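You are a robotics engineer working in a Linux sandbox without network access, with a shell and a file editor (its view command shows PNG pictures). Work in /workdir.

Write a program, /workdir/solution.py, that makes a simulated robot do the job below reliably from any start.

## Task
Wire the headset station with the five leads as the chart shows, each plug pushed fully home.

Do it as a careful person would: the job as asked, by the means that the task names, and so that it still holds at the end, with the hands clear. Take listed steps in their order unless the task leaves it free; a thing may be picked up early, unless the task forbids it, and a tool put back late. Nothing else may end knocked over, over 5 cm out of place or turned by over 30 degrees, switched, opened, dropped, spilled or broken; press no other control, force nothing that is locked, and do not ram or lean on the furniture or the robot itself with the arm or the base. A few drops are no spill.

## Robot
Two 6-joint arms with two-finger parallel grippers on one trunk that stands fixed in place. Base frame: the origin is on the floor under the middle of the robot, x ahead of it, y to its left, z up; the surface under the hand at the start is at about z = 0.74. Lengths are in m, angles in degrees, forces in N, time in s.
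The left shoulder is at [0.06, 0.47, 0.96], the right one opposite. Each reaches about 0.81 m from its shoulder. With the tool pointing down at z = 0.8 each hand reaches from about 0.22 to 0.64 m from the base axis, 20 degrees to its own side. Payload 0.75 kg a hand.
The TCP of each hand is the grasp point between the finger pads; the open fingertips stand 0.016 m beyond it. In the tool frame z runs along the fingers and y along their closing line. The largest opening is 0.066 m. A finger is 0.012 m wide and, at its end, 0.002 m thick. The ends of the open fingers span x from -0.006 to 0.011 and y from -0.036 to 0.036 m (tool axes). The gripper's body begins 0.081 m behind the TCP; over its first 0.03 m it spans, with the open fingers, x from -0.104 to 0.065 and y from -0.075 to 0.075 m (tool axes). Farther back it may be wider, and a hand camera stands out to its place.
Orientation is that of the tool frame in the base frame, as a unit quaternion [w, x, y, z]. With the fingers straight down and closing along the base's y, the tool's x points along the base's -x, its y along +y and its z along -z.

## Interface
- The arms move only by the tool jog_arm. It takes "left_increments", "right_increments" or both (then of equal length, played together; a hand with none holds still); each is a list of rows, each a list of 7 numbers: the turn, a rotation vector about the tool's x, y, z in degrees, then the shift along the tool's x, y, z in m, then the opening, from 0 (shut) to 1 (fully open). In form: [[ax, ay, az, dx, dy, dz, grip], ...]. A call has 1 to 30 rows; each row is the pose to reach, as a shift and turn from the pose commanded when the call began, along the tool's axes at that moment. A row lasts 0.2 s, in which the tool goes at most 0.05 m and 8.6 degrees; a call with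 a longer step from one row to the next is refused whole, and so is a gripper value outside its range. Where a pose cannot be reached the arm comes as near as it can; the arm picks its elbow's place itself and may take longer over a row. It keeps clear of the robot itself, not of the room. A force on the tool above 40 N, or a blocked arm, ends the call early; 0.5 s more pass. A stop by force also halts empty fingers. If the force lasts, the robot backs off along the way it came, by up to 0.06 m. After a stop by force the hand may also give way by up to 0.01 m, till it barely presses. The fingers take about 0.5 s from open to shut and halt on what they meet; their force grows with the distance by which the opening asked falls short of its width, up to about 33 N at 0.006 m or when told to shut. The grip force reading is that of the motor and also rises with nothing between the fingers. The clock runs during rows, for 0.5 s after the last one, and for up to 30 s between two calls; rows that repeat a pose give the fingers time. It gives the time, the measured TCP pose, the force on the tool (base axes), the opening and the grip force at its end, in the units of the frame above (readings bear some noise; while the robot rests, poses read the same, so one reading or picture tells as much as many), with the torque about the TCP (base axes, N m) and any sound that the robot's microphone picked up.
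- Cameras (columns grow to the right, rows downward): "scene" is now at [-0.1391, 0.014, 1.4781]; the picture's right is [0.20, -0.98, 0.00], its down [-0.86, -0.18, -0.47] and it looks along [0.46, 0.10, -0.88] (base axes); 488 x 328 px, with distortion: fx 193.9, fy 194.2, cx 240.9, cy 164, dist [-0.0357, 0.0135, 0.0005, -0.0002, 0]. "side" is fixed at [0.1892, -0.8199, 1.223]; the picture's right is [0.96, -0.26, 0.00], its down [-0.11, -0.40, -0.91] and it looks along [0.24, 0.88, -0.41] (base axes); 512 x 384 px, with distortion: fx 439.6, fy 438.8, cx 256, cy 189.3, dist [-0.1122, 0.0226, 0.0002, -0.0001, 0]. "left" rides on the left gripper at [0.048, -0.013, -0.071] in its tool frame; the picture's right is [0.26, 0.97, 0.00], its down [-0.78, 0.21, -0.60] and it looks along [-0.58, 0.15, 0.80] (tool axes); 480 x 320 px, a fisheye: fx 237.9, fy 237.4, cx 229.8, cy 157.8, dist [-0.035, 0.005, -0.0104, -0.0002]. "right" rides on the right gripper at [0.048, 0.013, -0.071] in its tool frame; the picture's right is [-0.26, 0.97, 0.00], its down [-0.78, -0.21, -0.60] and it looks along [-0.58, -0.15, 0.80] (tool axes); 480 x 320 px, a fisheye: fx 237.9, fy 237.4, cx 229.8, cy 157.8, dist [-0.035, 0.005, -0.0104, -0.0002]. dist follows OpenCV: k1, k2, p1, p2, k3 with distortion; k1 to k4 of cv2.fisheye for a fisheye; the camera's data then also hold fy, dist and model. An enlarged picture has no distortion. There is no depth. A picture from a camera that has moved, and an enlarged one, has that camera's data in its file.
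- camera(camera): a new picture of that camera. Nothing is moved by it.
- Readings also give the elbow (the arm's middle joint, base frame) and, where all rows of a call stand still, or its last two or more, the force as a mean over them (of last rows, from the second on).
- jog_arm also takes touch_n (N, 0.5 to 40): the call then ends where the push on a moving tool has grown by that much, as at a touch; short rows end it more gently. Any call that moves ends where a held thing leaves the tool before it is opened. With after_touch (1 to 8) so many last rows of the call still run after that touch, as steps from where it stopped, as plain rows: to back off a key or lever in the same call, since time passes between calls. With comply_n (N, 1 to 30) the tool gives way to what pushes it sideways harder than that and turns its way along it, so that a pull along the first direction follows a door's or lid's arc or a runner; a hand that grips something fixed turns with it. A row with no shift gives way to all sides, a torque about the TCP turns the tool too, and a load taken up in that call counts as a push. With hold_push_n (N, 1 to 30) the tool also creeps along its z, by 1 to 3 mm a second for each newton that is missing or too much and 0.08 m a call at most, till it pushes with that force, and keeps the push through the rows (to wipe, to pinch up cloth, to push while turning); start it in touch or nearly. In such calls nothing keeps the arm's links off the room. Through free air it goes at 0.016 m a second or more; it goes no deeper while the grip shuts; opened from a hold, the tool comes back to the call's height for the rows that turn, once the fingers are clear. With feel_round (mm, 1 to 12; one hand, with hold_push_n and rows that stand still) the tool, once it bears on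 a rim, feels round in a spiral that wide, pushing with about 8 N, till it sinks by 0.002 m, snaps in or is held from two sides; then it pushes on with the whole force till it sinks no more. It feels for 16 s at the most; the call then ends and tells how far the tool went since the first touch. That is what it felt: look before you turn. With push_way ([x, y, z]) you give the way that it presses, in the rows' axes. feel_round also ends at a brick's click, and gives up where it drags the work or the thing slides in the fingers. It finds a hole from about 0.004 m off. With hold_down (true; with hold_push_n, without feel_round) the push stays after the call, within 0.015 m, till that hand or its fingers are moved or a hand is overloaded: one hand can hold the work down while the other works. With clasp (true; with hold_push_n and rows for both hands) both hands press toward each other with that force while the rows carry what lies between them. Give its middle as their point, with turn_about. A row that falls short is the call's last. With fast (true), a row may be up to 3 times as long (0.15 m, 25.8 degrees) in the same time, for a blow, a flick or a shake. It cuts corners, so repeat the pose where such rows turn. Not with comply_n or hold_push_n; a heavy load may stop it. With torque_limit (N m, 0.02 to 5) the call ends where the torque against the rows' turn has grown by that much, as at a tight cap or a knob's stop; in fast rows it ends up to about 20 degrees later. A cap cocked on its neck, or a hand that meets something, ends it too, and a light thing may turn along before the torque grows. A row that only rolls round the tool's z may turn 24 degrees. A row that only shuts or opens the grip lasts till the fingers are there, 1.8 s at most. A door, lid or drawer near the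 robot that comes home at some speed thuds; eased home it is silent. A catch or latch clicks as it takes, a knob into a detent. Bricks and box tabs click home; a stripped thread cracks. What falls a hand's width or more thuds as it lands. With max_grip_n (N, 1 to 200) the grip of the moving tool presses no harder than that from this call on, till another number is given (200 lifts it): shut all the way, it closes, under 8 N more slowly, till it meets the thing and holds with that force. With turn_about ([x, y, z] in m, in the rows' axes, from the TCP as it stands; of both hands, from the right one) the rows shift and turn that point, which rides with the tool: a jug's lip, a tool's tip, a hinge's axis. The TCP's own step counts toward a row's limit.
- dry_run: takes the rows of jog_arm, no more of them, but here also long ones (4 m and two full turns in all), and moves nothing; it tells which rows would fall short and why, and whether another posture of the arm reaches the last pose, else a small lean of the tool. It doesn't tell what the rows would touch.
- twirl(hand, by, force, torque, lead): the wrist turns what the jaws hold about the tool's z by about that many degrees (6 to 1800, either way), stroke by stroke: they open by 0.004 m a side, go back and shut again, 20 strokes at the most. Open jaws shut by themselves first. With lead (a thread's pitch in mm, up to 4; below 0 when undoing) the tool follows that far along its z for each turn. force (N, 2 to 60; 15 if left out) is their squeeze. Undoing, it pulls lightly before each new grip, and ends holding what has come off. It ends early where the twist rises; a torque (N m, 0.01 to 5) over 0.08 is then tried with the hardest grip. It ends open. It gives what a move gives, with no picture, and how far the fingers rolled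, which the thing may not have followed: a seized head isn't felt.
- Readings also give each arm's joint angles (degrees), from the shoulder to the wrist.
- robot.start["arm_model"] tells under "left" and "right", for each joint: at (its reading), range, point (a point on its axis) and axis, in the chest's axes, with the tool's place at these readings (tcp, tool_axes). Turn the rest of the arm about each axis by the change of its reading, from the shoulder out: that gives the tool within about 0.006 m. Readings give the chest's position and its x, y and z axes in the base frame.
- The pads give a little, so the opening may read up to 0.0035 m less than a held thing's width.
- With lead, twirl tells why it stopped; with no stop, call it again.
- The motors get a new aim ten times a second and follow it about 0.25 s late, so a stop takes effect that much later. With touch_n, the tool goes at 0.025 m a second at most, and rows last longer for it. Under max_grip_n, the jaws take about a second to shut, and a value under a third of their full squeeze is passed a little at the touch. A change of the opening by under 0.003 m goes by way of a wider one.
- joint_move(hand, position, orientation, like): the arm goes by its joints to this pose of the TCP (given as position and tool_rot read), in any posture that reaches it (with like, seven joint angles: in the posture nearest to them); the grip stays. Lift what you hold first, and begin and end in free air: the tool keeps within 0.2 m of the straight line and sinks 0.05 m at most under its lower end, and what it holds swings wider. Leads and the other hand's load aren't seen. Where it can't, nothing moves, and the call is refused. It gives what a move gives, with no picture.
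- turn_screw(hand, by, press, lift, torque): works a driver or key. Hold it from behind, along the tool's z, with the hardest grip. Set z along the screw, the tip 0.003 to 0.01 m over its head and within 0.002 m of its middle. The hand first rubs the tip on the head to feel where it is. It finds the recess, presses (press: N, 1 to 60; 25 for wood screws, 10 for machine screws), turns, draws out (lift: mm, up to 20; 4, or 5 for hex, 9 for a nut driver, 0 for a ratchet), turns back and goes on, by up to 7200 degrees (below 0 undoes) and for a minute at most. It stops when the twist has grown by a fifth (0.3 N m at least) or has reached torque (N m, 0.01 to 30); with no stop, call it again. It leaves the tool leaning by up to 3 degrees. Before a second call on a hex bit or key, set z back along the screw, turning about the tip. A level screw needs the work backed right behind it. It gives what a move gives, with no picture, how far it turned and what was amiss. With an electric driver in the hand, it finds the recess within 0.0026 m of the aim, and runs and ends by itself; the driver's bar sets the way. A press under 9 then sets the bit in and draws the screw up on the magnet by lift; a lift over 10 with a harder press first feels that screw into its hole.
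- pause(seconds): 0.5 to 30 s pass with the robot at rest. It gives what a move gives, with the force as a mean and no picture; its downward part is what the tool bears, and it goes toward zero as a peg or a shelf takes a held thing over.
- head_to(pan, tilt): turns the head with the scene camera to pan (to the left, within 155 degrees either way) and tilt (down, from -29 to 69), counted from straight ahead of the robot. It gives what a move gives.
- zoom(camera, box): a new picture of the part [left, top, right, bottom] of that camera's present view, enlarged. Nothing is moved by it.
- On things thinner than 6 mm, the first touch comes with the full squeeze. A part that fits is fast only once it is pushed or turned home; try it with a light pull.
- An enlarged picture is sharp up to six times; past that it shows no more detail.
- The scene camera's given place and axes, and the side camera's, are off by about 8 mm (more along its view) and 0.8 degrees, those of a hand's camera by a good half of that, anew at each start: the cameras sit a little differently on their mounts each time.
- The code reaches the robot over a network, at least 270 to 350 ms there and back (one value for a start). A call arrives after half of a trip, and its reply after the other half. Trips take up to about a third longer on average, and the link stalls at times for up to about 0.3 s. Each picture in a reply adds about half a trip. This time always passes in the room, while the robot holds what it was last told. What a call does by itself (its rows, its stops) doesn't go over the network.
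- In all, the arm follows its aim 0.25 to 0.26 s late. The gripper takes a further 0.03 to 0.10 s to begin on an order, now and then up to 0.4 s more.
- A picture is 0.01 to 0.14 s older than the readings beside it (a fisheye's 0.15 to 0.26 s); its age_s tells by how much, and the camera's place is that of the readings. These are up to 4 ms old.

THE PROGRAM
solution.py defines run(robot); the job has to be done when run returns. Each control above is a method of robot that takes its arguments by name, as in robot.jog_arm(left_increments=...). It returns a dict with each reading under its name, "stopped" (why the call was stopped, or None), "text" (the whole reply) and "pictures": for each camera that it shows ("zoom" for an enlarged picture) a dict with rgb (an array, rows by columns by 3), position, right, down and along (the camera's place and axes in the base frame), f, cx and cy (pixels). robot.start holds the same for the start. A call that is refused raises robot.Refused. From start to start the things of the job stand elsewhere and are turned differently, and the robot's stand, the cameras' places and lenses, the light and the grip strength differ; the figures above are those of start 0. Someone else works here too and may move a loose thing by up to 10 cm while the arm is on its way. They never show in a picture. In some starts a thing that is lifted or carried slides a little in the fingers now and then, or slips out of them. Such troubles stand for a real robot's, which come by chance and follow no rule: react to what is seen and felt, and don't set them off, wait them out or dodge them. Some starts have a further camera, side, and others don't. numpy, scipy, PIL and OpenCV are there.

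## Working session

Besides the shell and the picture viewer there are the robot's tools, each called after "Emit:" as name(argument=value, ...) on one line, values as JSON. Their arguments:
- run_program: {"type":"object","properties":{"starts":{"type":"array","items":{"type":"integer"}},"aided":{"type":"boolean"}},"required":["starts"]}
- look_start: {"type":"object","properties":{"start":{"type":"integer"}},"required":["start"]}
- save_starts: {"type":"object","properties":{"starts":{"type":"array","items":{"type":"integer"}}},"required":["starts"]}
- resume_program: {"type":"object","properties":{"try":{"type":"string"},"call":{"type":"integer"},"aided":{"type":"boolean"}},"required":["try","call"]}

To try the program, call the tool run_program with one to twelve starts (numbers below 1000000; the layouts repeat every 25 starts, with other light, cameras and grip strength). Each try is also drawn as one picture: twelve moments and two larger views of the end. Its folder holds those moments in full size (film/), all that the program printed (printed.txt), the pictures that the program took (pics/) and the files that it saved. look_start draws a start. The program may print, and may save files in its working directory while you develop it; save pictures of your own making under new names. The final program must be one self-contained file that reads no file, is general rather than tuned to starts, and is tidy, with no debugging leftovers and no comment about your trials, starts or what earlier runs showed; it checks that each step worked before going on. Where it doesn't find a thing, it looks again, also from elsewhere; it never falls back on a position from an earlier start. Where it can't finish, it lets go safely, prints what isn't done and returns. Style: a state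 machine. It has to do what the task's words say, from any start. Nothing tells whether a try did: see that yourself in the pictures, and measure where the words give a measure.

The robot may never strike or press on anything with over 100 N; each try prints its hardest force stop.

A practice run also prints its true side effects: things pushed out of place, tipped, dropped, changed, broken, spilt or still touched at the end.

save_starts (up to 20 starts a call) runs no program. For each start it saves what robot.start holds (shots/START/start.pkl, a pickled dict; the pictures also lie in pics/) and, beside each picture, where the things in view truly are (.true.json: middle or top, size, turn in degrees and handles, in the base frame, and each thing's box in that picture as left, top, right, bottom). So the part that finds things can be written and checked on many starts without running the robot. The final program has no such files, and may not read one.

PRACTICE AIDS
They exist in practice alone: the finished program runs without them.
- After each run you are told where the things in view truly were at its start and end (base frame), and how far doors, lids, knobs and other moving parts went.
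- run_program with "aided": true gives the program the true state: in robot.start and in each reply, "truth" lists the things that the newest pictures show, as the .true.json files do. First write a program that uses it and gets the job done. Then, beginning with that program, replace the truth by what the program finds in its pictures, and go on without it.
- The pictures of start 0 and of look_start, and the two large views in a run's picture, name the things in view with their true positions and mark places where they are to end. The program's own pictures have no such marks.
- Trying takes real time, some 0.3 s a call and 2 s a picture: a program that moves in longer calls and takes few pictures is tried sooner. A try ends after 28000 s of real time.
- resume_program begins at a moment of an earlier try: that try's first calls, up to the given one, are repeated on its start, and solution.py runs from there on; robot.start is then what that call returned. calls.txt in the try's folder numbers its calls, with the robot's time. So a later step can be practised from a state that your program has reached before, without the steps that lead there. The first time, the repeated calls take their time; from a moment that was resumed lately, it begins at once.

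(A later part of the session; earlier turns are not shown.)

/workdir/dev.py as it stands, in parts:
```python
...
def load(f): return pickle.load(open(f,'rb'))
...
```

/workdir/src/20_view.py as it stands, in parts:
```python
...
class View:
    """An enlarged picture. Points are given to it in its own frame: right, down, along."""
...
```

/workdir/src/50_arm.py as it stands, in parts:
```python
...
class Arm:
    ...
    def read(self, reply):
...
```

```bash
cd /workdir; cut -c1-200 src/25_glyphs.py | head -40; cat src/30_faces.py src/50_arm.py; cat xlib2.py mkexp.sh exp.py dev.py
```

```text
# The capitals of the socket labels: their advance and outlines, in hundredths of their height.
GLYPHS = {
    "A": (105, "101,0 80,0 72,26 33,26 25,0 4,0 40,100 65,100 | 52,85 38,41 67,41"),
    "B": (105, "91,9 79,3 68,0 10,0 10,100 64,100 78,96 87,90 92,81 91,67 85,58 74,53 88,48 97,38 98,22 | 71,67 71,77 65,83 31,84 31,60 61,60 66,62 | 76,36 72,41 66,43 31,44 31,16 60,16 70,18 77,25"),
    "C": (105, "68,0 45,-1 31,4 19,12 9,29 6,50 9,72 19,88 34,98 56,101 78,98 92,88 100,74 81,69 78,75 70,82 63,84 52,85 38,80 30,68 27,55 28,39 33,27 41,19 53,15 65,16 76,22 83,34 101,27 89,10 81,4")
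    "D": (105, "85,87 95,72 99,51 96,33 88,16 76,6 60,1 10,0 10,100 58,99 73,95 | 62,81 49,84 31,84 31,16 58,17 66,21 73,31 77,43 77,62 71,73"),
    "E": (97, "10,0 10,100 88,100 88,84 31,84 31,59 84,59 84,43 31,43 31,16 91,16 91,0"),
    "I": (40, "10,0 10,100 31,100 31,0"),
    "L": (89, "84,0 10,0 10,100 31,100 31,16 84,16"),
    "N": (105, "95,0 71,0 27,77 28,0 10,0 10,100 34,100 78,22 77,100 95,100"),
    "O": (113, "107,50 103,29 93,13 77,2 56,-1 35,2 19,12 9,29 6,50 9,72 19,88 35,98 56,101 78,98 94,88 104,72 | 81,71 71,81 60,85 44,83 35,76 29,65 27,46 30,33 37,22 47,16 60,15 69,17 78,24 83,32 85,
    "P": (97, "82,92 90,82 92,72 91,59 85,48 77,40 66,36 31,35 31,0 10,0 10,100 63,99 74,97 | 68,78 64,82 57,84 31,84 31,51 55,51 65,55 71,64"),
    "S": (97, "83,8 67,1 39,-1 21,4 9,14 4,26 24,29 31,19 46,14 62,16 68,19 71,24 70,32 64,38 27,48 14,58 10,66 9,77 11,85 19,94 32,100 53,101 71,98 83,90 89,76 68,74 62,83 48,87 34,84 30,80 29,75 31,
    "T": (89, "87,100 87,84 55,84 55,0 34,0 34,84 2,84 2,100"),
    "U": (105, "23,6 13,17 9,29 9,100 30,100 30,31 33,25 38,18 52,15 66,19 72,25 74,32 75,100 96,100 96,34 89,15 78,4 61,-1 37,0"),
    "V": (97, "59,0 38,0 1,100 23,100 49,17 74,100 96,100"),
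}


# ---------------------------------------------------------------------------------------------
# The devices. A device's frame lies in the middle of its front, level with its sockets:
# x points into the device, y to the left, z up.
# ---------------------------------------------------------------------------------------------

TABLE = 0.74
SOCKET_HEIGHT = 0.026


@dataclass(frozen=True)
class Port:
    """A socket and the label over it, in mm."""
    label: str
    y: float
    hole: tuple           # width and height; a round one has its diameter alone
    text: tuple           # the label's shift to the left, its base line, and its letters' scales


@dataclass(frozen=True)
class Device:
    name: str
    size: tuple           # depth, width, height in mm
    ink: int              # 1: light print on a dark case; -1: dark print
    ports: tuple

    def port(self, label):
        return next(port for port in self.ports if port.label == label)


DEVICES = {device.name: device for device in (
    Device("charger", (80, 85, 50), -1, (Port("INPUT", 0, (9.85, 3.6), (0.05, 11.75, 7.91, 7.36)),)),
    Device("power supply", (96, 110, 52), 1, (Port("USB", 27.05, (13.65, 5.7), (0.25, 11.8, 7.88, 7.84)),
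                                              Port("DC", -27.05, (6.55,), (0.25, 11.8, 7.96, 7.86)))),
    Device("link unit", (84, 152, 50), 1, (Port("DC", 52, (6.55,), (0.28, 11.73, 7.9, 7.55)),
                                           Port("VIDEO", 0, (15.65, 5.7), (0.14, 11.73, 7.9, 7.55)),
                                           Port("USB", -52, (13.65, 5.7), (0.04, 11.73, 7.9, 7.55)))),
    Device("mini computer", (120, 163, 56), -1, (Port("USB", 54.05, (13.7, 5.8), (0.24, 11.78, 7.87, 7.83)),
                                                 Port("VIDEO", 0, (15.7, 5.8), (0.06, 11.78, 7.87, 7.83)),
                                                 Port("LAN", -54.05, (13.45, 9.2), (0.15, 11.6, 8.12, 8.05)))),
    Device("router", (76, 90, 50), -1, (Port("LAN", 0, (13.35, 9.25), (0.13, 11.6, 7.98, 7.55)),)),
)}


def lettering(text):
    """A label's outlines, centred and of height 1, each running anticlockwise round its ink."""
    outlines, pen = [], 0
    for letter in text:
        advance, shapes = GLYPHS[letter]
        for index, shape in enumerate(shapes.split("|")):
            corners = np.array([point.split(",") for point in shape.split()], np.float32)
            anticlockwise = cv2.contourArea(corners, oriented=True) > 0
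            outlines.append((corners if anticlockwise == (index == 0) else corners[::-1]) + [pen, 0])
        pen += advance
    return [(corners - [pen / 2, 0]) / 100 for corners in outlines]


@functools.cache
def face_shapes(device):
    """What is drawn on a front: polygons (to the right and up, in mm), each with 1 if light or -1 if dark."""
    shapes = []
    for port in device.ports:
        shift, base, *scales = port.text
        shapes += [(corners * scales + [-port.y - shift, base], device.ink) for corners in lettering(port.label)]
        if len(port.hole) == 2:
            hole = np.array([[-1, -1], [1, -1], [1, 1], [-1, 1]]) * np.array(port.hole) / 2
        else:
            hole = ring(port.hole[0] / 2, 24)
        shapes.append((hole + [-port.y, 0], -1))
    return shapes


def ring(radius, count):
    angles = np.arange(count) * 2 * np.pi / count
    return radius * np.stack([np.cos(angles), np.sin(angles)], axis=1)


def on_face(points):
    """Points of a front's drawing in its device's frame."""
    return np.stack([0 * points[..., 0], -points[..., 0], points[..., 1]], axis=-1) * MM


@functools.cache
def face_edges(device):
    return Edges.join([Edges.around(on_face(corners), 0.5 * MM, lambda _, along: np.cross([-1, 0, 0], along), sign)
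                       for corners, sign in face_shapes(device)])


def band(image, fine):
    return cv2.GaussianBlur(image, (0, 0), fine) - cv2.GaussianBlur(image, (0, 0), 2.7 * fine)


@functools.lru_cache(maxsize=400)
def face_pattern(device, port, density, roll):
    """The drawing round a port as a picture with so many pixels a mm; also the port's place in it."""
    half, above, below = (round(density * length) + 12 for length in (74, 22, 8))
    pattern = np.zeros((above + below, 2 * half), np.float32)
    for sign in (1, -1):
        outlines = [((corners + [port.y, 0]) @ turn("z", roll)[:2, :2].T * [density, -density] + [half, above]) * 16
                    for corners, shade in face_shapes(device) if shade == sign and abs(corners[0, 0] + port.y) < 74]
        layer = np.zeros(pattern.shape, np.uint8)
        cv2.fillPoly(layer, [np.round(corners).astype(np.int32) for corners in outlines], 255, cv2.LINE_AA, 4)
        pattern += layer / 255 * sign
    return band(pattern, 1.3), (half, above)


def search_face(view, device, port, expected, slack, sizes, rolls):
    """The likeliest poses of a front whose port appears within slack of where it is expected."""
    density = 2.0
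    at_port = expected @ pose([0, port.y * MM, 0])
    reach = round(slack / MM * density)
    half, above, below = (round(density * max(sizes) * length) + 13 + reach for length in (74, 22, 8))
    grid = np.stack(np.meshgrid(np.arange(-half, half), np.arange(above, -below, -1)), axis=-1) / density
    pixels = view.project(apply(at_port, on_face(grid)))
    seen = view.visible(pixels).astype(np.float32)
    shrink = view.f / at_port[2, 3] * MM / density
    detail = band(sample(cv2.GaussianBlur(view.grey, (0, 0), 0.4 * shrink), pixels), 1.3)
    detail *= cv2.erode(seen, np.ones((5, 5))) / np.sqrt(cv2.GaussianBlur(detail ** 2 * seen, (0, 0), 7) + 2)
    found = []
    for size, roll in itertools.product(sizes, rolls):
        pattern, (u, v) = face_pattern(device, port, round(density * size, 3), roll)
        window = np.s_[above - v - reach:above - v + reach + pattern.shape[0],
                       half - u - reach:half - u + reach + pattern.shape[1]]
        score = cv2.matchTemplate(detail[window], pattern, cv2.TM_CCORR)
        score /= size * np.sqrt(cv2.matchTemplate(seen[window], pattern ** 2, cv2.TM_CCORR).clip(0) + 4)
        _, best, _, (right, down) = cv2.minMaxLoc(score)
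        place = apply(at_port, on_face(np.array([right - reach, reach - down]) / density)) / size
        found.append((best, pose(place, at_port[:3, :3] @ turn("x", -roll)) @ pose([0, -port.y * MM, 0])))
    return [placed for _, placed in sorted(found, key=lambda item: -item[0])[:3]]


def fit_face(view, device, port, expected, sure):
    """The pose of a device's front in a view, or None. Sure: it was fitted in a view much like this one."""
    at_port = pose([0, port.y * MM, 0])
    whole = face_edges(device)
    edges = Edges(whole.points - at_port[:3, 3], whole.along, whole.across, whole.sign, whole.weight)
    if sure:
        starts = search_face(view, device, port, expected, 8 * MM, (0.96, 1.0, 1.04), (0,))[:2]
        sigma = spread(4, 1.2)
    else:
        starts = search_face(view, device, port, expected, 40 * MM, np.exp(np.arange(-6, 7) * 0.045), (-6, -2, 2, 6))
        sigma = spread(25, 5)
    reaches = np.array([1.5, 1.2, 1.0, 0.8, 0.6, 0.5, 0.4]) * MM
    fits = [fit_edges(view, view.grey, lambda _: edges, start @ at_port, expected @ at_port, sigma, reaches)
            for start in starts]
    fit = max(fits, key=lambda fit: fit.count * fit.share)
    if fit.share < 0.55 or fit.count < 100:
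        return None
    return Fit(fit.pose @ inverse(at_port), fit.share, fit.count, fit.sigma)


# ---------------------------------------------------------------------------------------------
# Moving an arm whose joints are soft and stick
# ---------------------------------------------------------------------------------------------

ROW_SHIFT, ROW_TURN = 0.048, math.radians(8.3)
FULL_OPENING = 0.066


def jacobian(side, joints):
    """How the TCP shifts (m) and turns (rad) in the base frame, per degree of each joint."""
    here, columns = forward(side, joints), []
    for change in np.eye(6) * 0.01:
        there = forward(side, joints + change)
        columns.append(step_of(pose(there[:3, 3] - here[:3, 3], there[:3, :3] @ here[:3, :3].T)) / 0.01)
    return np.array(columns).T


def line(start, end, shift=0.028, degrees=5.5):
    """Poses from start, left out, to end, in steps no longer than those given."""
    whole = step_of(inverse(start) @ end)
    count = math.ceil(max(np.linalg.norm(whole[:3]) / shift, math.degrees(np.linalg.norm(whole[3:])) / degrees, 1))
    return [start @ pose_of(whole * k / count) for k in range(1, count + 1)]


class Arm:
    """One arm. Each joint trails its command by sag + drag the way it moves; both are learnt as it goes."""

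    def __init__(self, robot, side):
        self.robot, self.side = robot, side
        self.read(robot.start)
        self.command = self.pose.copy()
        self.opening = min(self.width, FULL_OPENING)
        self.trail = np.array([[0, 0.17], [-0.2, 0.75], [0.1, 0.4], [0, 0.2], [-0.1, 0.25], [0, 0.25]])
        self.doubt = np.array([np.diag([0.1, 0.06]) ** 2 * scale for scale in (1, 10, 5, 2, 3, 2)])

    def read(self, reply):
        w, x, y, z = reply[self.side + "_tool_rot"]
        told = pose(reply[self.side + "_position"], Rotation.from_quat([x, y, z, w]).as_matrix())
        joints = np.delete(np.array(reply[self.side + "_joint angles"], float), 2)
        model, slope = forward(self.side, joints), jacobian(self.side, joints)[:3]
        gain = slope.T @ np.linalg.inv(slope @ slope.T + np.eye(3) * (0.1 * MM / 0.05) ** 2)
        self.joints = joints + gain @ (told - model)[:3, 3]
        self.pose = forward(self.side, self.joints)
        self.width = reply[self.side + "_width"]
        self.force = np.array(reply[self.side + "_wrist_force"])
        self.reply = reply

    def play(self, poses, **options):
        """Commands these poses as they are, one a row. False if the arm was stopped or fell short."""
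        rows, last = [], self.command
        for goal in poses:
            rows += line(last, goal, ROW_SHIFT, math.degrees(ROW_TURN))
            last = goal
        for first in range(0, len(rows), 30):
            part = rows[first:first + 30]
            steps = [step_of(inverse(self.command) @ goal) for goal in part]
            grip = self.opening / FULL_OPENING
            increments = [[*map(math.degrees, step[3:]), *map(float, step[:3]), grip] for step in steps]
            reply = self.robot.jog_arm(**{self.side + "_increments": increments}, **options)
            self.read(reply)
            self.command = part[-1]
            if reply["stopped"] or "out of reach" in reply["text"]:
                self.command = self.pose.copy()
                return False
        return True

    def follow(self, path, learn=True, **options):
        """Takes the tool itself through these poses, by commanding each joint ahead of them."""
        start = self.joints
        joints = np.array([start] + [backward(self.side, goal) for goal in path])
        joints = np.degrees(np.unwrap(np.radians(joints), axis=0))
        ways = np.sign(np.diff(joints, axis=0)) * (np.abs(np.diff(joints, axis=0)) * len(path) > 0.03)
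        sag, drag = self.trail.T
        aims = [joints[0] + sag + drag * ways[0]] + list(joints[1:] + sag + drag * ways)
        aims += [aims[-1]] * 2 + [joints[-1] + sag]
        done = self.play([forward(self.side, aim) for aim in aims], **options)
        if done and learn:
            self.learn(aims[-2] - self.joints, ways[-1], self.joints - start, joints[-1] - joints[-min(6, len(joints))])
        return done

    def learn(self, behind, ways, moved, lately):
        travel = min(np.abs(moved[:3]).max() / 15, 1.5)
        for joint in range(6):
            self.doubt[joint] += np.diag([0.02 + 0.2 * travel, 0.01 + 0.05 * travel]) ** 2 * (3 if joint == 1 else 1)
            if ways[joint] * lately[joint] > 0.06:
                seen = np.array([1, ways[joint]])
                gain = self.doubt[joint] @ seen / (seen @ self.doubt[joint] @ seen + 0.05 ** 2)
                self.trail[joint] += gain * np.clip(behind[joint] - seen @ self.trail[joint], -0.8, 0.8)
                self.doubt[joint] -= np.outer(gain, seen @ self.doubt[joint])
        self.trail[:, 1] = np.clip(self.trail[:, 1], 0.03, 1.6)

    def move(self, goal, shift=0.028, **options):
        return self.follow(line(self.pose, goal, shift), **options)

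    def grip(self, opening, rows=3, **options):
        self.opening = min(max(opening, 0.0), FULL_OPENING)
        return self.play([self.command] * rows, **options)


import pickle, os, time, sys
np.set_printoptions(precision=2,suppress=True,linewidth=200)
class X:
    def __init__(s,robot):
        s.robot=robot; s.r=robot.start; s.g={'left':1,'right':1}; s.log=[]
        s.cmd={h:s.meas(h) for h in ('left','right')}; s.n=0
    def meas(s,h):
        q=s.r[h+'_tool_rot']; return pose(s.r[h+'_position'],Rotation.from_quat(q[1:]+q[:1]).as_matrix())
    def q(s,h): return backward(h,s.meas(h))
    def rec(s,h,tag):
        s.log.append(dict(tag=tag,h=h,t=s.r['clock'],cmd=s.cmd[h].copy(),meas=s.meas(h),qc=backward(h,s.cmd[h]),q=s.q(h),F=s.r[h+'_wrist_force'],M=s.r[h+'_moment'],w=s.r[h+'_width']))
    def play(s,h,poses,g=None,tag='',**kw):
        if g is not None: s.g[h]=g
        while poses:
            part,poses=poses[:30],poses[30:]; rows=[]
            for p in part:
                d=step_of(inverse(s.cmd[h])@p); rows.append([float(a) for a in np.r_[np.degrees(d[3:]),d[:3],s.g[h]]])
            s.r=s.robot.jog_arm(**{h+'_increments':rows},**kw); s.cmd[h]=part[-1]
            extra=[l for l in s.r['text'].split('\n') if not l.startswith(('left_','right_','chest','head','clock','left joints','right joints','stops so'))]
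            if extra: print('  >>',tag,extra)
            if 'now the measured' in s.r['text'] or 'out of reach' in s.r['text']: s.cmd[h]=s.meas(h); break
        s.rec(h,tag); return s.r
    def line(s,a,b,v=0.03,w=7):
        d=step_of(inverse(a)@b); n=int(max(1,np.ceil(np.linalg.norm(d[:3])/v),np.ceil(np.degrees(np.linalg.norm(d[3:]))/w)))
        return [a@pose_of(d*k/n) for k in range(1,n+1)]
    def go(s,h,T,g=None,hold=0,v=0.03,tag='',**kw): return s.play(h,s.line(s.cmd[h],T,v)+[T]*hold,g,tag,**kw)
    def goq(s,h,q,n=1,hold=0,tag='',**kw):
        q0=backward(h,s.cmd[h]); P=[forward(h,q0+(q-q0)*k/n) for k in range(1,n+1)]
        return s.play(h,P+[P[-1]]*hold,tag=tag,**kw)
    def pause(s,h,t,tag='pause'): s.r=s.robot.pause(seconds=t); s.rec(h,tag)
    def show(s,h,tag=''):
        l=s.log[-1]; print(tag,l['t'],'p',l['meas'][:3,3]*1000,'e_mm',(l['meas']-l['cmd'])[:3,3]*1000,'eq',l['qc']-l['q'],'F',l['F'],'w',l['w'],s.r[h+'_grasp_force'])
    def zoom(s,cam,box,tag=''):
        r=s.robot.zoom(camera=cam,box=[float(b) for b in box]); p=r['pictures']['zoom']
        s.n+=1; os.makedirs('v',exist_ok=True); s.truth=r.get('truth')
        pickle.dump(dict(pic=p,cam=cam,truth=r.get('truth'),log=s.log[-1] if s.log else None,read={k:v for k,v in s.r.items() if k!='pictures'}),open(f'v/{s.n:03d}_{cam}{tag}.pkl','wb'))
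        cv2.imwrite(f'v/{s.n:03d}_{cam}{tag}.png',p['rgb'][:,:,::-1]); return p
    def campose(s,h):
        sg=SIDE[h]; M=np.array([[0.26*sg,0.97,0],[-0.78,0.21*sg,-0.6],[-0.58,0.15*sg,0.8]]).T; u,_,vt=np.linalg.svd(M)
        return s.meas(h)@pose([0.048,-0.013*sg,-0.071],u@vt)
    def look(s,h,P,size,tag=''):
        q=apply(inverse(s.campose(h)),P); r=np.hypot(q[0],q[1]); t=np.arctan2(r,q[2]); td=t*(1-0.035*t**2+0.005*t**4-0.0104*t**6)
        u,v=229.8+237.9*td*q[0]/r,157.8+237.4*td*q[1]/r; u=np.clip(u,size/2,480-size/2); v=np.clip(v,size/2,320-size/2)
        return s.zoom(h,[u-size/2,v-size/2,u+size/2,v+size/2],tag)
    def save(s): pickle.dump(s.log,open('log.pkl','wb'))
cat src/00_head.py src/10_geometry.py src/15_kinematics.py $* xlib2.py exp.py > solution.py
def run(robot):
    t0=time.time(); rng=np.random.default_rng(0); log=[]
    A={h:Arm(robot,h) for h in SIDE}
    for h in SIDE: A[h].move(aim([0.25,0.45*SIDE[h],1.0],0,10))
    for h,y,tilt in (('left',0.33,12),('left',0.06,25),('right',-0.03,25)):
        a=A[h]; G=aim([0.47,y,0.81],0,tilt); f=open('out.txt','a'); print(h,y,file=f)
        for k in range(16):
            d=np.zeros(3) if k==0 else rng.normal(size=3)*[3,1,0.5][k%3]*MM
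            G=(pose(d)@(a.pose if k else G)); q0=a.joints
            a.move(G); e=(a.pose-G)[:3,3]/MM; qe=a.joints-backward(h,G); p=a.pose
            if k%4==3: a.read(robot.pause(seconds=1.0))
            print(d/MM,'err',e,'dq',backward(h,G)-q0,'qe',qe,'creep',(a.pose-p)[:3,3]/MM if k%4==3 else '',file=f)
        print(a.trail.T,file=f); f.close()
        if y==0.06: a.move(aim([0.25,0.45*SIDE[h],1.0],0,10))
    print(time.time()-t0)
import glob,pickle,time,sys,os
for _f in sorted(glob.glob('/workdir/src/*.py')): exec(compile(open(_f).read(),_f,'exec'))
from mont import mont
np.set_printoptions(precision=2,suppress=True,linewidth=200)
def load(f): return pickle.load(open(f,'rb'))
def six(T): return step_of(T)/spread(1,1)
def bgr(v,gain=1.4): return np.clip(v.rgb*gain,0,255).astype(np.uint8)[...,::-1].copy()
def draw(im,v,P,col=(0,255,0),k=1):
    for u,w in v.project(P):
        if abs(u)<5000 and abs(w)<5000: cv2.circle(im,(int(((u+.5)*k-.5)*16),int(((w+.5)*k-.5)*16)),8,col,-1,cv2.LINE_AA,4)
```

View /workdir/start0/pics/000_scene.png

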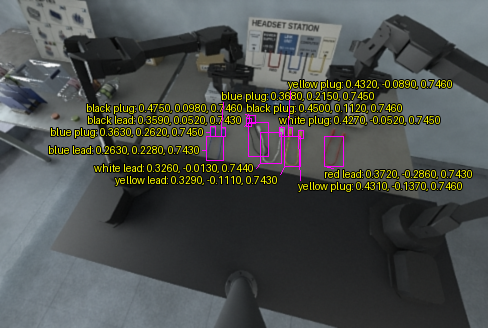

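```bash
cd /workdir; ls runs/006_start18/v runs/007_start0/v runs/005_start0/v; cat runs/008_start0/out.txt | cut -c1-220; cat mont.py
```

```text
runs/005_start0/v:
001_left_in_a.pkl
001_left_in_a.png
002_left_in_w.pkl
002_left_in_w.png
003_left_in_b.pkl
003_left_in_b.png
004_left_pusb_a.pkl
004_left_pusb_a.png
005_left_pusb_w.pkl
005_left_pusb_w.png
006_left_pusb_b.pkl
006_left_pusb_b.png
007_left_pdc_a.pkl
007_left_pdc_a.png
008_left_pdc_w.pkl
008_left_pdc_w.png
009_left_pdc_b.pkl
009_left_pdc_b.png
010_left_ldc_a.pkl
010_left_ldc_a.png
011_left_ldc_w.pkl
011_left_ldc_w.png
012_left_ldc_b.pkl
012_left_ldc_b.png
013_right_lvid_a.pkl
013_right_lvid_a.png
014_right_lvid_w.pkl
014_right_lvid_w.png
015_right_lvid_b.pkl
015_right_lvid_b.png
016_right_lusb_a.pkl
016_right_lusb_a.png
017_right_lusb_w.pkl
017_right_lusb_w.png
018_right_lusb_b.pkl
018_right_lusb_b.png
019_right_musb_a.pkl
019_right_musb_a.png
020_right_musb_w.pkl
020_right_musb_w.png
021_right_musb_b.pkl
021_right_musb_b.png
022_right_mvid_a.pkl
022_right_mvid_a.png
023_right_mvid_w.pkl
023_right_mvid_w.png
024_right_mvid_b.pkl
024_right_mvid_b.png
025_right_mlan_a.pkl
025_right_mlan_a.png
026_right_mlan_w.pkl
026_right_mlan_w.png
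027_right_mlan_b.pkl
027_right_mlan_b.png
028_right_rlan_a.pkl
028_right_rlan_a.png
029_right_rlan_w.pkl
029_right_rlan_w.png
030_right_rlan_b.pkl
030_right_rlan_b.png

runs/006_start18/v:
001_scene.pkl
001_scene.png
002_scene.pkl
002_scene.png
003_scene.pkl
003_scene.png
004_left_blue0.05_top.pkl
004_left_blue0.05_top.png
005_left_blue0.05_back.pkl
005_left_blue0.05_back.png
006_left_blue0.05_side.pkl
006_left_blue0.05_side.png
007_left_black0.05_top.pkl
007_left_black0.05_top.png
008_left_black0.05_back.pkl
008_left_black0.05_back.png
009_left_black0.05_side.pkl
009_left_black0.05_side.png
010_left_white0.044_top.pkl
010_left_white0.044_top.png
011_left_white0.044_back.pkl
011_left_white0.044_back.png
012_left_white0.044_side.pkl
012_left_white0.044_side.png
013_right_white0.05_top.pkl
013_right_white0.05_top.png
014_right_white0.05_back.pkl
014_right_white0.05_back.png
015_right_white0.05_side.pkl
015_right_white0.05_side.png
016_right_yellow0.05_top.pkl
016_right_yellow0.05_top.png
017_right_yellow0.05_back.pkl
017_right_yellow0.05_back.png
018_right_yellow0.05_side.pkl
018_right_yellow0.05_side.png
019_right_red0.048_top.pkl
019_right_red0.048_top.png
020_right_red0.048_back.pkl
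020_right_red0.048_back.png
021_right_red0.048_side.pkl
021_right_red0.048_side.png

runs/007_start0/v:
001_left_j0.pkl
001_left_j0.png
002_left_j0.pkl
002_left_j0.png
003_left_j1.pkl
003_left_j1.png
004_left_j1.pkl
004_left_j1.png
005_left_j2.pkl
005_left_j2.png
006_left_j2.pkl
006_left_j2.png
007_left_j3.pkl
007_left_j3.png
008_left_j3.pkl
008_left_j3.png
009_left_j4.pkl
009_left_j4.png
010_left_j4.pkl
010_left_j4.png
011_left_j5.pkl
011_left_j5.png
012_left_j5.pkl
012_left_j5.png
013_right_j0.pkl
013_right_j0.png
014_right_j0.pkl
014_right_j0.png
015_right_j1.pkl
015_right_j1.png
016_right_j1.pkl
016_right_j1.png
017_right_j2.pkl
017_right_j2.png
018_right_j2.pkl
018_right_j2.png
019_right_j3.pkl
019_right_j3.png
020_right_j3.pkl
020_right_j3.png
021_right_j4.pkl
021_right_j4.png
022_right_j4.pkl
022_right_j4.png
023_right_j5.pkl
023_right_j5.png
024_right_j5.pkl
024_right_j5.png
025_left_g1.pkl
025_left_g1.png
026_left_g0.5.pkl
026_left_g0.5.png
027_left_g0.25.pkl
027_left_g0.25.png
028_left_g0.pkl
028_left_g0.png
029_right_g1.pkl
029_right_g1.png
030_right_g0.5.pkl
030_right_g0.5.png
031_right_g0.25.pkl
031_right_g0.25.png
032_right_g0.pkl
032_right_g0.png
left 0.33
[0. 0. 0.] err [-0.97 -5.41 -1.81] dq [ 14.5   63.29 -26.5   -7.06 -37.48  19.88] qe [ 0.7   0.39 -0.25  0.06 -0.04  0.12] creep 
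[ 0.13 -0.13  0.64] err [-0.02 -0.57 -0.32] dq [ 0.01 -0.06 -0.06  0.02  0.12 -0.01] qe [-0.    0.1  -0.11  0.29  0.09 -0.09] creep 
[ 0.05 -0.27  0.18] err [0.23 0.08 0.02] dq [ 0.03 -0.   -0.04 -0.    0.05  0.03] qe [-0.02 -0.    0.01  0.   -0.07 -0.03] creep 
[ 3.91  2.84 -2.11] err [-0.58 -2.35  0.46] dq [-0.59  0.63 -0.6   0.18 -0.09 -0.72] qe [ 0.3  -0.1   0.1   0.02 -0.2   0.12] creep [ 0.28 -0.    0.2 ]
[-1.27 -0.62  0.04] err [ 1.35 -0.48  0.06] dq [ 0.15 -0.14  0.24 -0.07 -0.09  0.21] qe [ 0.03  0.14 -0.25 -0.14 -0.02  0.09] creep 
[-1.16 -0.11 -0.62] err [ 1.26 -0.32  0.41] dq [ 0.08 -0.06  0.28 -0.06 -0.21  0.14] qe [-0.04  0.05 -0.17  0.05 -0.08 -0.04] creep 
[-2.2  -1.63 -0.95] err [1.09 0.06 0.56] dq [ 0.34 -0.07  0.39 -0.17 -0.28  0.49] qe [-0.09  0.08 -0.31  0.18  0.26 -0.19] creep 
[ 0.41  1.04 -0.13] err [-0.58 -0.86  0.12] dq [-0.16  0.02  0.    0.05 -0.03 -0.2 ] qe [ 0.15 -0.   -0.04 -0.05  0.17  0.1 ] creep [ 0.02  0.14 -0.  ]
[ 0.68 -0.33  0.18] err [-0.3   0.04 -0.03] dq [ 0.01  0.08 -0.19  0.02  0.11 -0.01] qe [-0.01 -0.01  0.01  0.08  0.08 -0.29] creep 
[ 2.71  0.28 -2.23] err [-0.64 -0.08  0.12] dq [-0.18  0.62 -0.55  0.05 -0.08 -0.21] qe [ 0.06 -0.07  0.08 -0.06  0.06  0.21] creep 
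[-0.92 -0.46  0.22] err [-1.99  0.45 -2.01] dq [ 0.11 -0.12  0.17 -0.04 -0.04  0.15] qe [ 0.06  0.13  0.23 -0.06  0.03 -0.05] creep 
[-0.5  -0.1  -0.08] err [ 0.82 -0.14  0.07] dq [ 0.04 -0.05  0.11 -0.02 -0.06  0.06] qe [-0.    0.05 -0.07 -0.09 -0.12  0.04] creep [0.1  0.01 0.1 ]
[1.62 0.64 1.07] err [0.33 0.48 0.42] dq [-0.17  0.04 -0.35  0.11  0.29 -0.28] qe [-0.05 -0.05 -0.01 -0.09  0.03 -0.02] creep 
[-0.65 -0.13  0.78] err [ 0.24 -0.18 -0.88] dq [ 0.05 -0.18  0.12 -0.01  0.06  0.05] qe [ 0.01  0.19 -0.13 -0.    0.03  0.25] creep 
[ 0.75 -0.63  0.76] err [ 1.7  -0.96  0.98] dq [ 0.04  0.03 -0.25  0.02  0.23  0.01] qe [ 0.04  0.   -0.2  -0.03 -0.16 -0.01] creep 
[4.04 2.34 0.79] err [-0.31  0.97  0.4 ] dq [-0.52  0.3  -0.76  0.25  0.41 -0.74] qe [-0.14 -0.11  0.07  0.17  0.1  -0.36] creep [ 0.14 -0.2   0.1 ]
[[ 0.01 -0.03  0.07 -0.81 -0.    0.65]
 [ 0.19  0.81  0.46  0.1   0.17  0.21]]
left 0.06
[0. 0. 0.] err [ 2.75  1.34 -0.05] dq [ 30.51  20.08 -35.48 -18.99  13.44  40.82] qe [-0.06  0.23 -0.26 -0.92  0.18  0.68] creep 
[-0.31  1.46  1.96] err [-0.32 -0.13 -3.22] dq [-0.07 -0.45  0.46  0.01 -0.04 -0.07] qe [ 0.06  0.42 -0.16 -0.11  0.01 -0.13] creep 
[0.9  0.66 0.18] err [-0.02  1.06 -0.68] dq [-0.12 -0.01 -0.02  0.04 -0.02 -0.14] qe [ 0.02 -0.    0.19 -0.34  0.    0.14] creep 
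[-3.62 -0.01  1.97] err [-3.07  3.11 -7.5 ] dq [ 0.31 -0.62  0.8  -0.13 -0.03  0.43] qe [ 0.09  0.45  0.57 -0.17  0.03  0.17] creep [ 0.13 -0.32  0.73]
[-1.29  0.4   0.43] err [-0.12 -1.   -1.15] dq [ 0.08 -0.25  0.4  -0.07 -0.1   0.18] qe [ 0.09  0.21 -0.13 -0.14 -0.11 -0.08] creep 
[ 0.35 -0.59 -0.33] err [0.84 0.01 2.54] dq [ 0.01  0.16 -0.25  0.03  0.08 -0.04] qe [-0.   -0.16 -0.18 -0.13  0.3   0.14] creep 
[-1.31 -3.51  5.22] err [ 0.51 -0.6  -0.53] dq [ 0.35 -0.15 -0.84  0.31  1.02 -0.23] qe [-0.06  0.13 -0.17  0.19 -0.11 -0.27] creep 
[-0.5   0.33 -0.26] err [ 0.71 -0.55  0.36] dq [ 0.02 -0.08  0.22 -0.05 -0.11  0.1 ] qe [-0.03  0.01 -0.07 -0.04 -0.16  0.1 ] creep [-0.11  0.42  0.2 ]
[0.79 0.66 0.32] err [ 0.13  0.86 -0.03] dq [-0.11 -0.04  0.01  0.03 -0.02 -0.13] qe [-0.01  0.01 -0.02 -0.12  0.21  0.23] creep 
[-6.61  0.16  2.05] err [-0.18 -0.4  -0.17] dq [ 0.57 -0.99  1.49 -0.29 -0.22  0.87] qe [ 0.07  0.07 -0.07 -0.13  0.05 -0.07] creep 
[ 1.   -0.62  1.82] err [-0.49  0.34  0.51] dq [-0.05  0.03 -0.45  0.16  0.35 -0.3 ] qe [ 0.   -0.07 -0.03  0.16  0.24 -0.1 ] creep 
[-0.66 -0.33  0.47] err [-0.21 -0.33 -0.37] dq [ 0.08 -0.07  0.04 -0.    0.06  0.06] qe [ 0.06  0.02  0.06 -0.13 -0.11  0.14] creep [-0.08  0.07  0.01]
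[0.15 6.01 0.57] err [ 0.44  0.83 -0.28] dq [-0.42 -0.93  1.69 -0.21 -0.84  0.03] qe [-0.05 -0.02  0.14 -0.19 -0.09  0.17] creep 
[-0.63 -0.38 -1.09] err [0.26 0.24 0.39] dq [ 0.08  0.09  0.06 -0.07 -0.1   0.17] qe [ 0.01 -0.07  0.1  -0.22 -0.07  0.13] creep 
[-0.64  0.32  0.29] err [ 0.43 -0.39 -0.48] dq [ 0.04 -0.15  0.22 -0.04 -0.05  0.08] qe [-0.    0.05  0.05 -0.16 -0.27  0.12] creep 
[ 3.88 -2.26  5.07] err [-0.47  1.92  0.12] dq [-0.19  0.27 -1.63  0.56  1.12 -1.02] qe [-0.07 -0.27  0.48 -0.06 -0.07  0.12] creep [ 0.28 -0.37  0.52]
[[-0.01 -0.72  0.07  0.18 -0.11 -0.13]
 [ 0.14  1.29  0.44  0.04  0.05  0.06]]
right -0.03
[0. 0. 0.] err [ 0.15  0.55 -4.14] dq [ 46.6   90.08 -74.32 -24.04 -18.32  58.69] qe [ 0.21  0.81 -0.67 -0.65  0.4   0.51] creep 
[-0.29  1.57 -0.43] err [-0.81  1.01  1.24] dq [ 0.12  0.29 -0.49  0.03  0.23  0.02] qe [ 0.11 -0.07 -0.11  0.08  0.16  0.28] creep 
[-0.37  0.12  0.52] err [-0.49  0.84 -0.29] dq [ 0.04 -0.07  0.04  0.    0.05  0.02] qe [ 0.12  0.09 -0.09 -0.12  0.01  0.28] creep 
[ 0.48 -1.76 -4.02] err [-0.94  1.2  -0.56] dq [-0.15  0.12  0.6  -0.18 -0.71  0.22] qe [ 0.17  0.25 -0.4   0.    0.35  0.68] creep [0.11 0.11 0.06]
[-1.4   0.5   0.99] err [ 0.07  0.38 -0.59] dq [ 0.15 -0.19  0.17 -0.02  0.08  0.14] qe [ 0.02  0.17 -0.21  0.01  0.1   0.06] creep 
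[-0.08 -0.54  0.44] err [ 0.06  1.02 -0.53] dq [-0.03 -0.15  0.21 -0.01 -0.06  0.  ] qe [ 0.02  0.16 -0.23  0.11 -0.05 -0.  ] creep 
[-3.84 -2.14  1.86] err [-2.11 -0.09 -9.78] dq [ 0.2  -1.07  1.74 -0.24 -0.53  0.55] qe [ 0.17  1.   -0.04 -0.16 -0.3  -0.15] creep 
[-2.25  0.39 -0.58] err [-0.27 -0.02 -1.21] dq [ 0.22 -0.16  0.44 -0.12 -0.17  0.37] qe [-0.01  0.15 -0.08  0.12  0.03  0.03] creep [0.01 0.01 0.19]
[ 0.05 -0.04  0.1 ] err [-0.14  0.05 -0.01] dq [-0.01 -0.01 -0.    0.    0.01 -0.01] qe [ 0.01 -0.    0.01 -0.    0.01  0.01] creep 
[ 2.08 -2.28  4.26] err [-0.69 -0.88 -4.84] dq [-0.32 -0.56  0.23  0.16  0.18 -0.5 ] qe [-0.01  0.49 -0.06  0.06 -0.02 -0.2 ] creep 
[0.73 0.84 1.16] err [0.38 0.27 1.54] dq [-0.01  0.13 -0.5   0.11  0.33 -0.21] qe [-0.   -0.11 -0.08 -0.01  0.08  0.11] creep 
[0.39 0.42 0.04] err [-0.31 -0.24  0.07] dq [-0.01  0.12 -0.25  0.04  0.11 -0.08] qe [ 0.01 -0.12  0.23 -0.04 -0.14  0.18] creep [0.01 0.11 0.29]
[-4.28 -0.41 -2.31] err [-0.24 -1.08 -3.39] dq [ 0.34 -0.38  1.25 -0.32 -0.65  0.8 ] qe [-0.01  0.28  0.15 -0.19 -0.15  0.4 ] creep 
[-1.42  0.26 -0.57] err [-0.16  0.55 -0.43] dq [ 0.14 -0.07  0.26 -0.08 -0.12  0.24] qe [ 0.07  0.08 -0.04 -0.11 -0.07  0.16] creep 
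[-0.51 -0.52  0.13] err [ 0.02 -0.37 -0.62] dq [ 0.01 -0.17  0.31 -0.05 -0.12  0.09] qe [-0.02  0.1  -0.09  0.05  0.13  0.01] creep 
[ 1.08  3.97 -0.04] err [0.83 1.81 8.55] dq [ 0.15  0.84 -1.68  0.24  0.81 -0.3 ] qe [ 0.01 -0.84 -0.04  0.17  0.18 -0.4 ] creep [0. 0. 0.]
[[-0.02 -0.96  0.56 -0.14 -0.36  0.17]
 [ 0.12  1.05  0.43  0.03  0.15  0.03]]
import sys, cv2, numpy as np, os
def mont(files,out,cols=3,h=480,label=True):
    ims=[]
    for f in files:
        im=cv2.imread(f) if isinstance(f,str) else f
        im=cv2.resize(im,(int(im.shape[1]*h/im.shape[0]),h),interpolation=cv2.INTER_AREA if im.shape[0]>h else cv2.INTER_CUBIC)
        if label and isinstance(f,str): cv2.putText(im,os.path.basename(f)[:-4],(4,14),0,0.45,(0,255,255),1)
        ims.append(im)
    rows=[np.hstack(ims[i:i+cols]) for i in range(0,len(ims),cols)]
    W=max(r.shape[1] for r in rows)
    cv2.imwrite(out,np.vstack([np.pad(r,((0,0),(0,W-r.shape[1]),(0,0))) for r in rows]))
if __name__=='__main__':
    mont(sys.argv[4:],sys.argv[1],int(sys.argv[2]),int(sys.argv[3]))
```

```bash
cd /workdir; V=runs/006_start18/v; python3 mont.py tmp/a.png 3 400 $V/004*.png $V/005*.png $V/006*.png $V/013*.png $V/014*.png $V/015*.png $V/016*.png $V/017*.png $V/018*.png $V/019*.png $V/020*.png $V/021*.png; V=runs/007_start0/v; python3 mont.py tmp/b.png 4 400 $V/02[5-9]*.png $V/03*.png
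```

```text
(no output)
```

View /workdir/tmp/a.png

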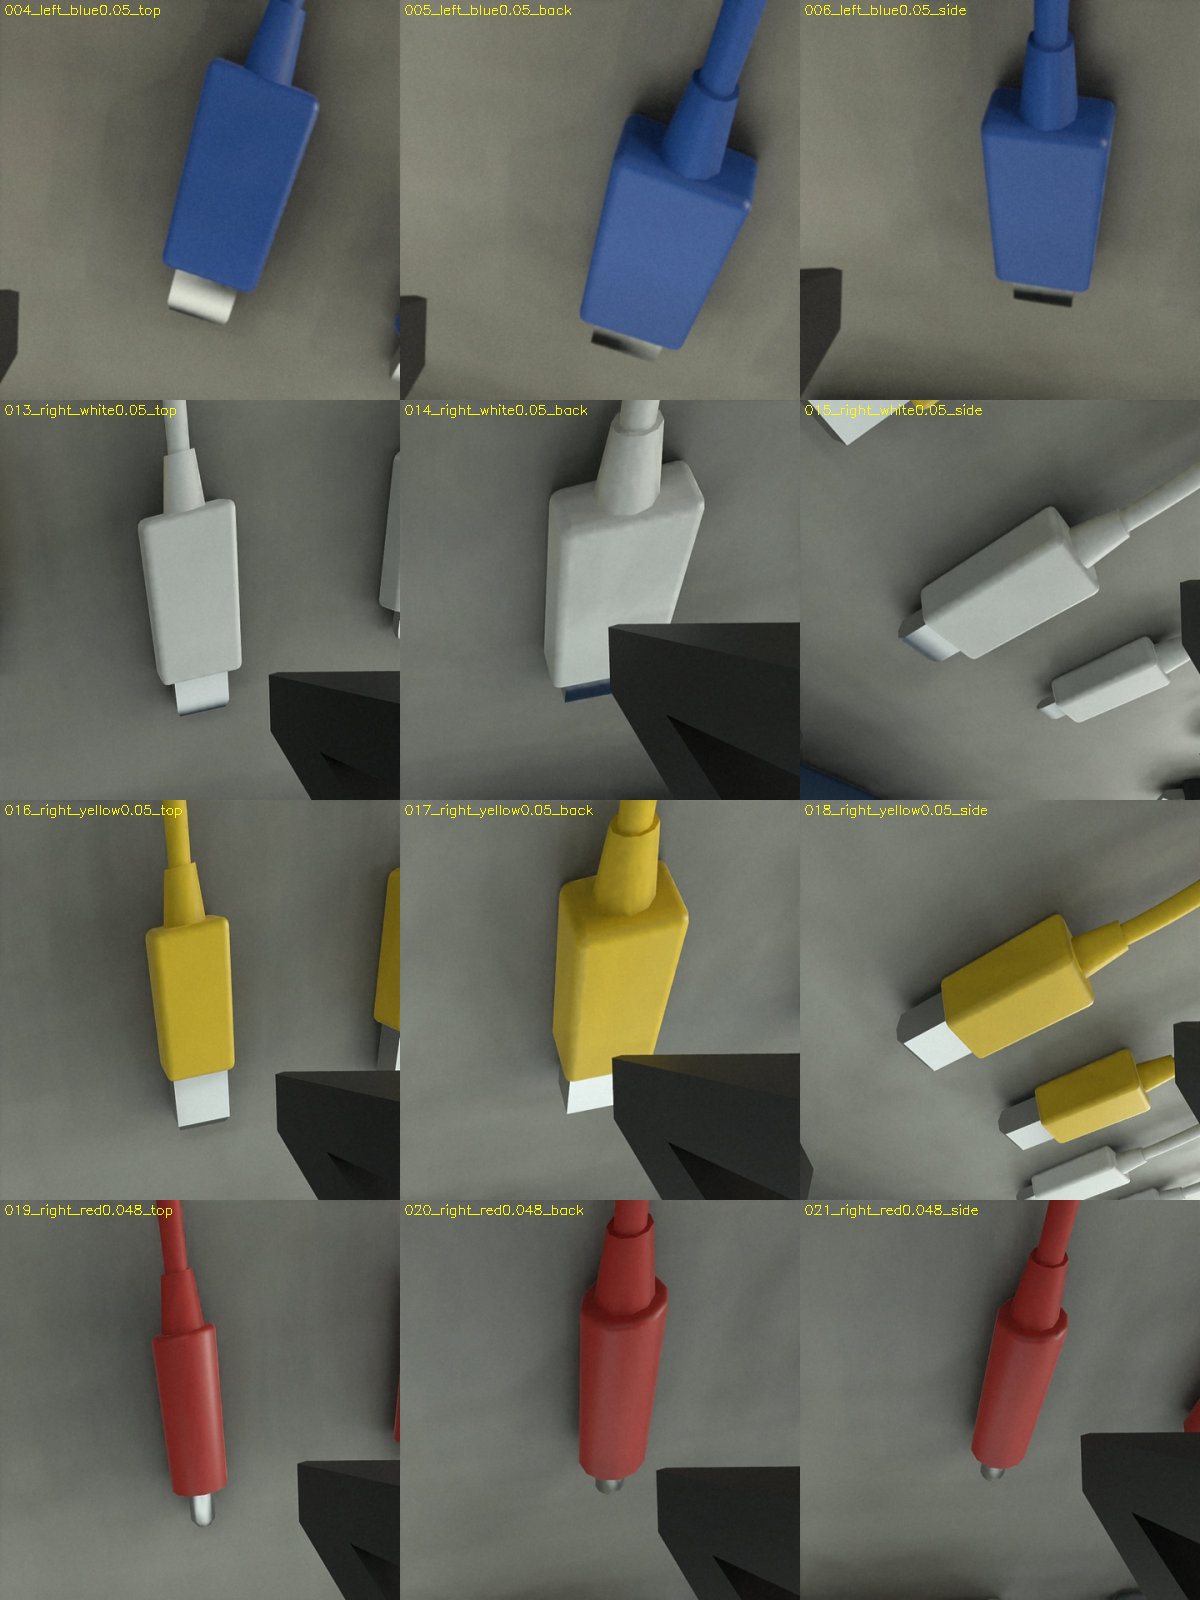

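View /workdir/tmp/b.png

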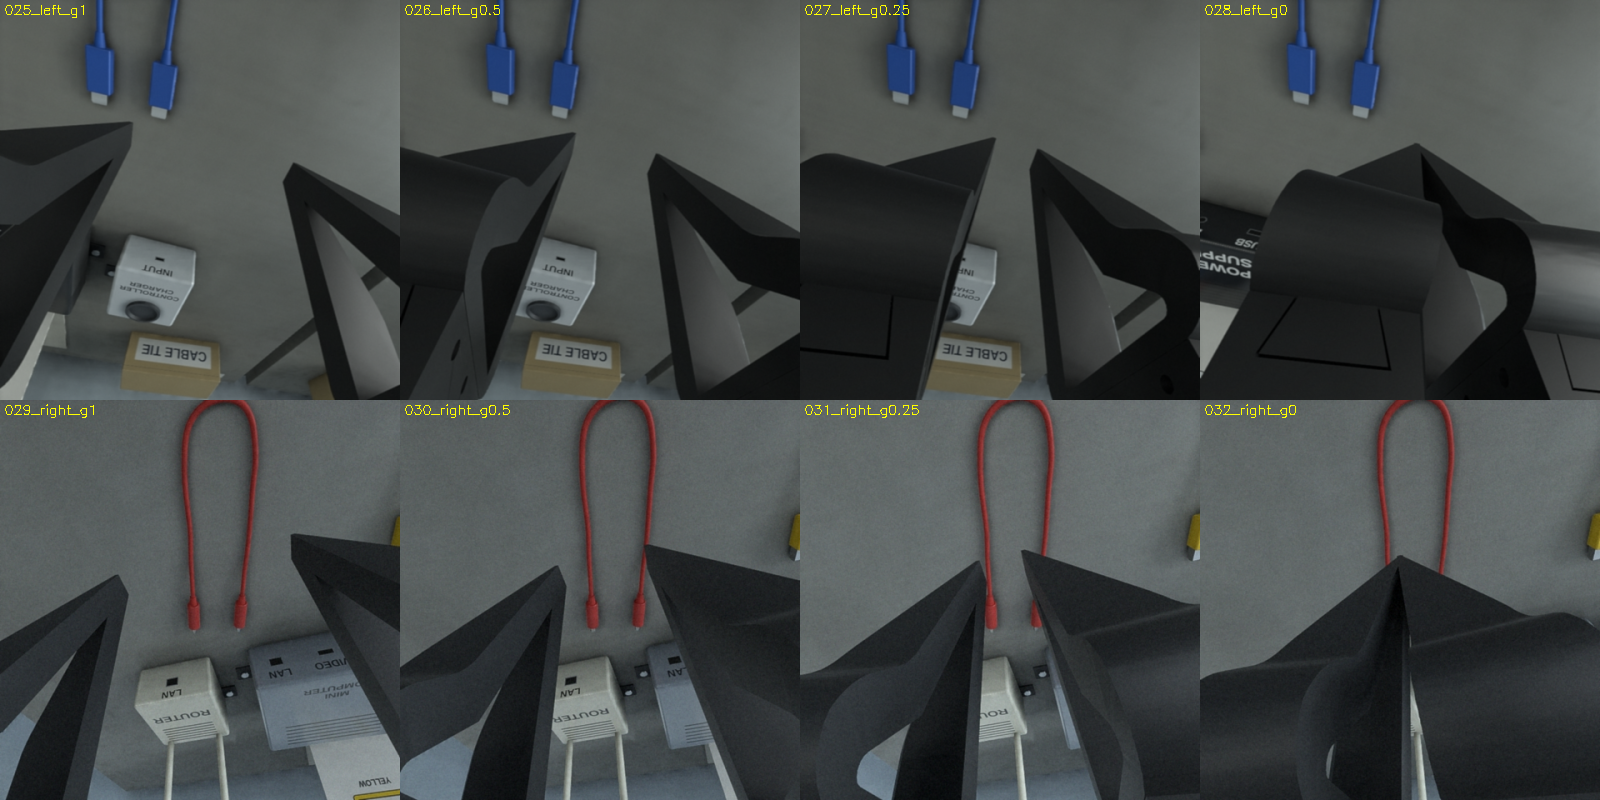

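```bash
cd /workdir
cat > tmp/v.py <<'E'
exec(open('/workdir/dev.py').read())
ims=[]
for n in (25,27,29,31):
    d=load(glob.glob(f'runs/007_start0/v/{n:03d}*.pkl')[0]); v=View(d['pic']); h=d['cam']
    print(n,v.f,v.centre,d['read'][h+'_width'])
    im=(np.clip(v.rgb/110,0,1)**0.7*255).astype(np.uint8)[...,::-1]
    im=cv2.resize(im,None,fx=2,fy=2,interpolation=cv2.INTER_CUBIC)
    for k in range(0,480,40):
        cv2.putText(im,str(k),(2*k,10),0,0.35,(0,255,255),1); cv2.putText(im,str(k),(0,2*k),0,0.35,(0,255,255),1)
        for j in range(0,480,40): cv2.circle(im,(2*k,2*j),1,(0,255,255),-1)
    ims.append(im)
cv2.imwrite('tmp/a.png',np.hstack(ims[:2])); cv2.imwrite('tmp/b.png',np.hstack(ims[2:]))
E
python3 tmp/v.py
```

```text
25 292.6 [239.3 234.4] 0.0659
27 292.6 [239.3 234.4] 0.0169
29 292.6 [239.3 234.4] 0.0659
31 292.6 [239.3 234.4] 0.016
```

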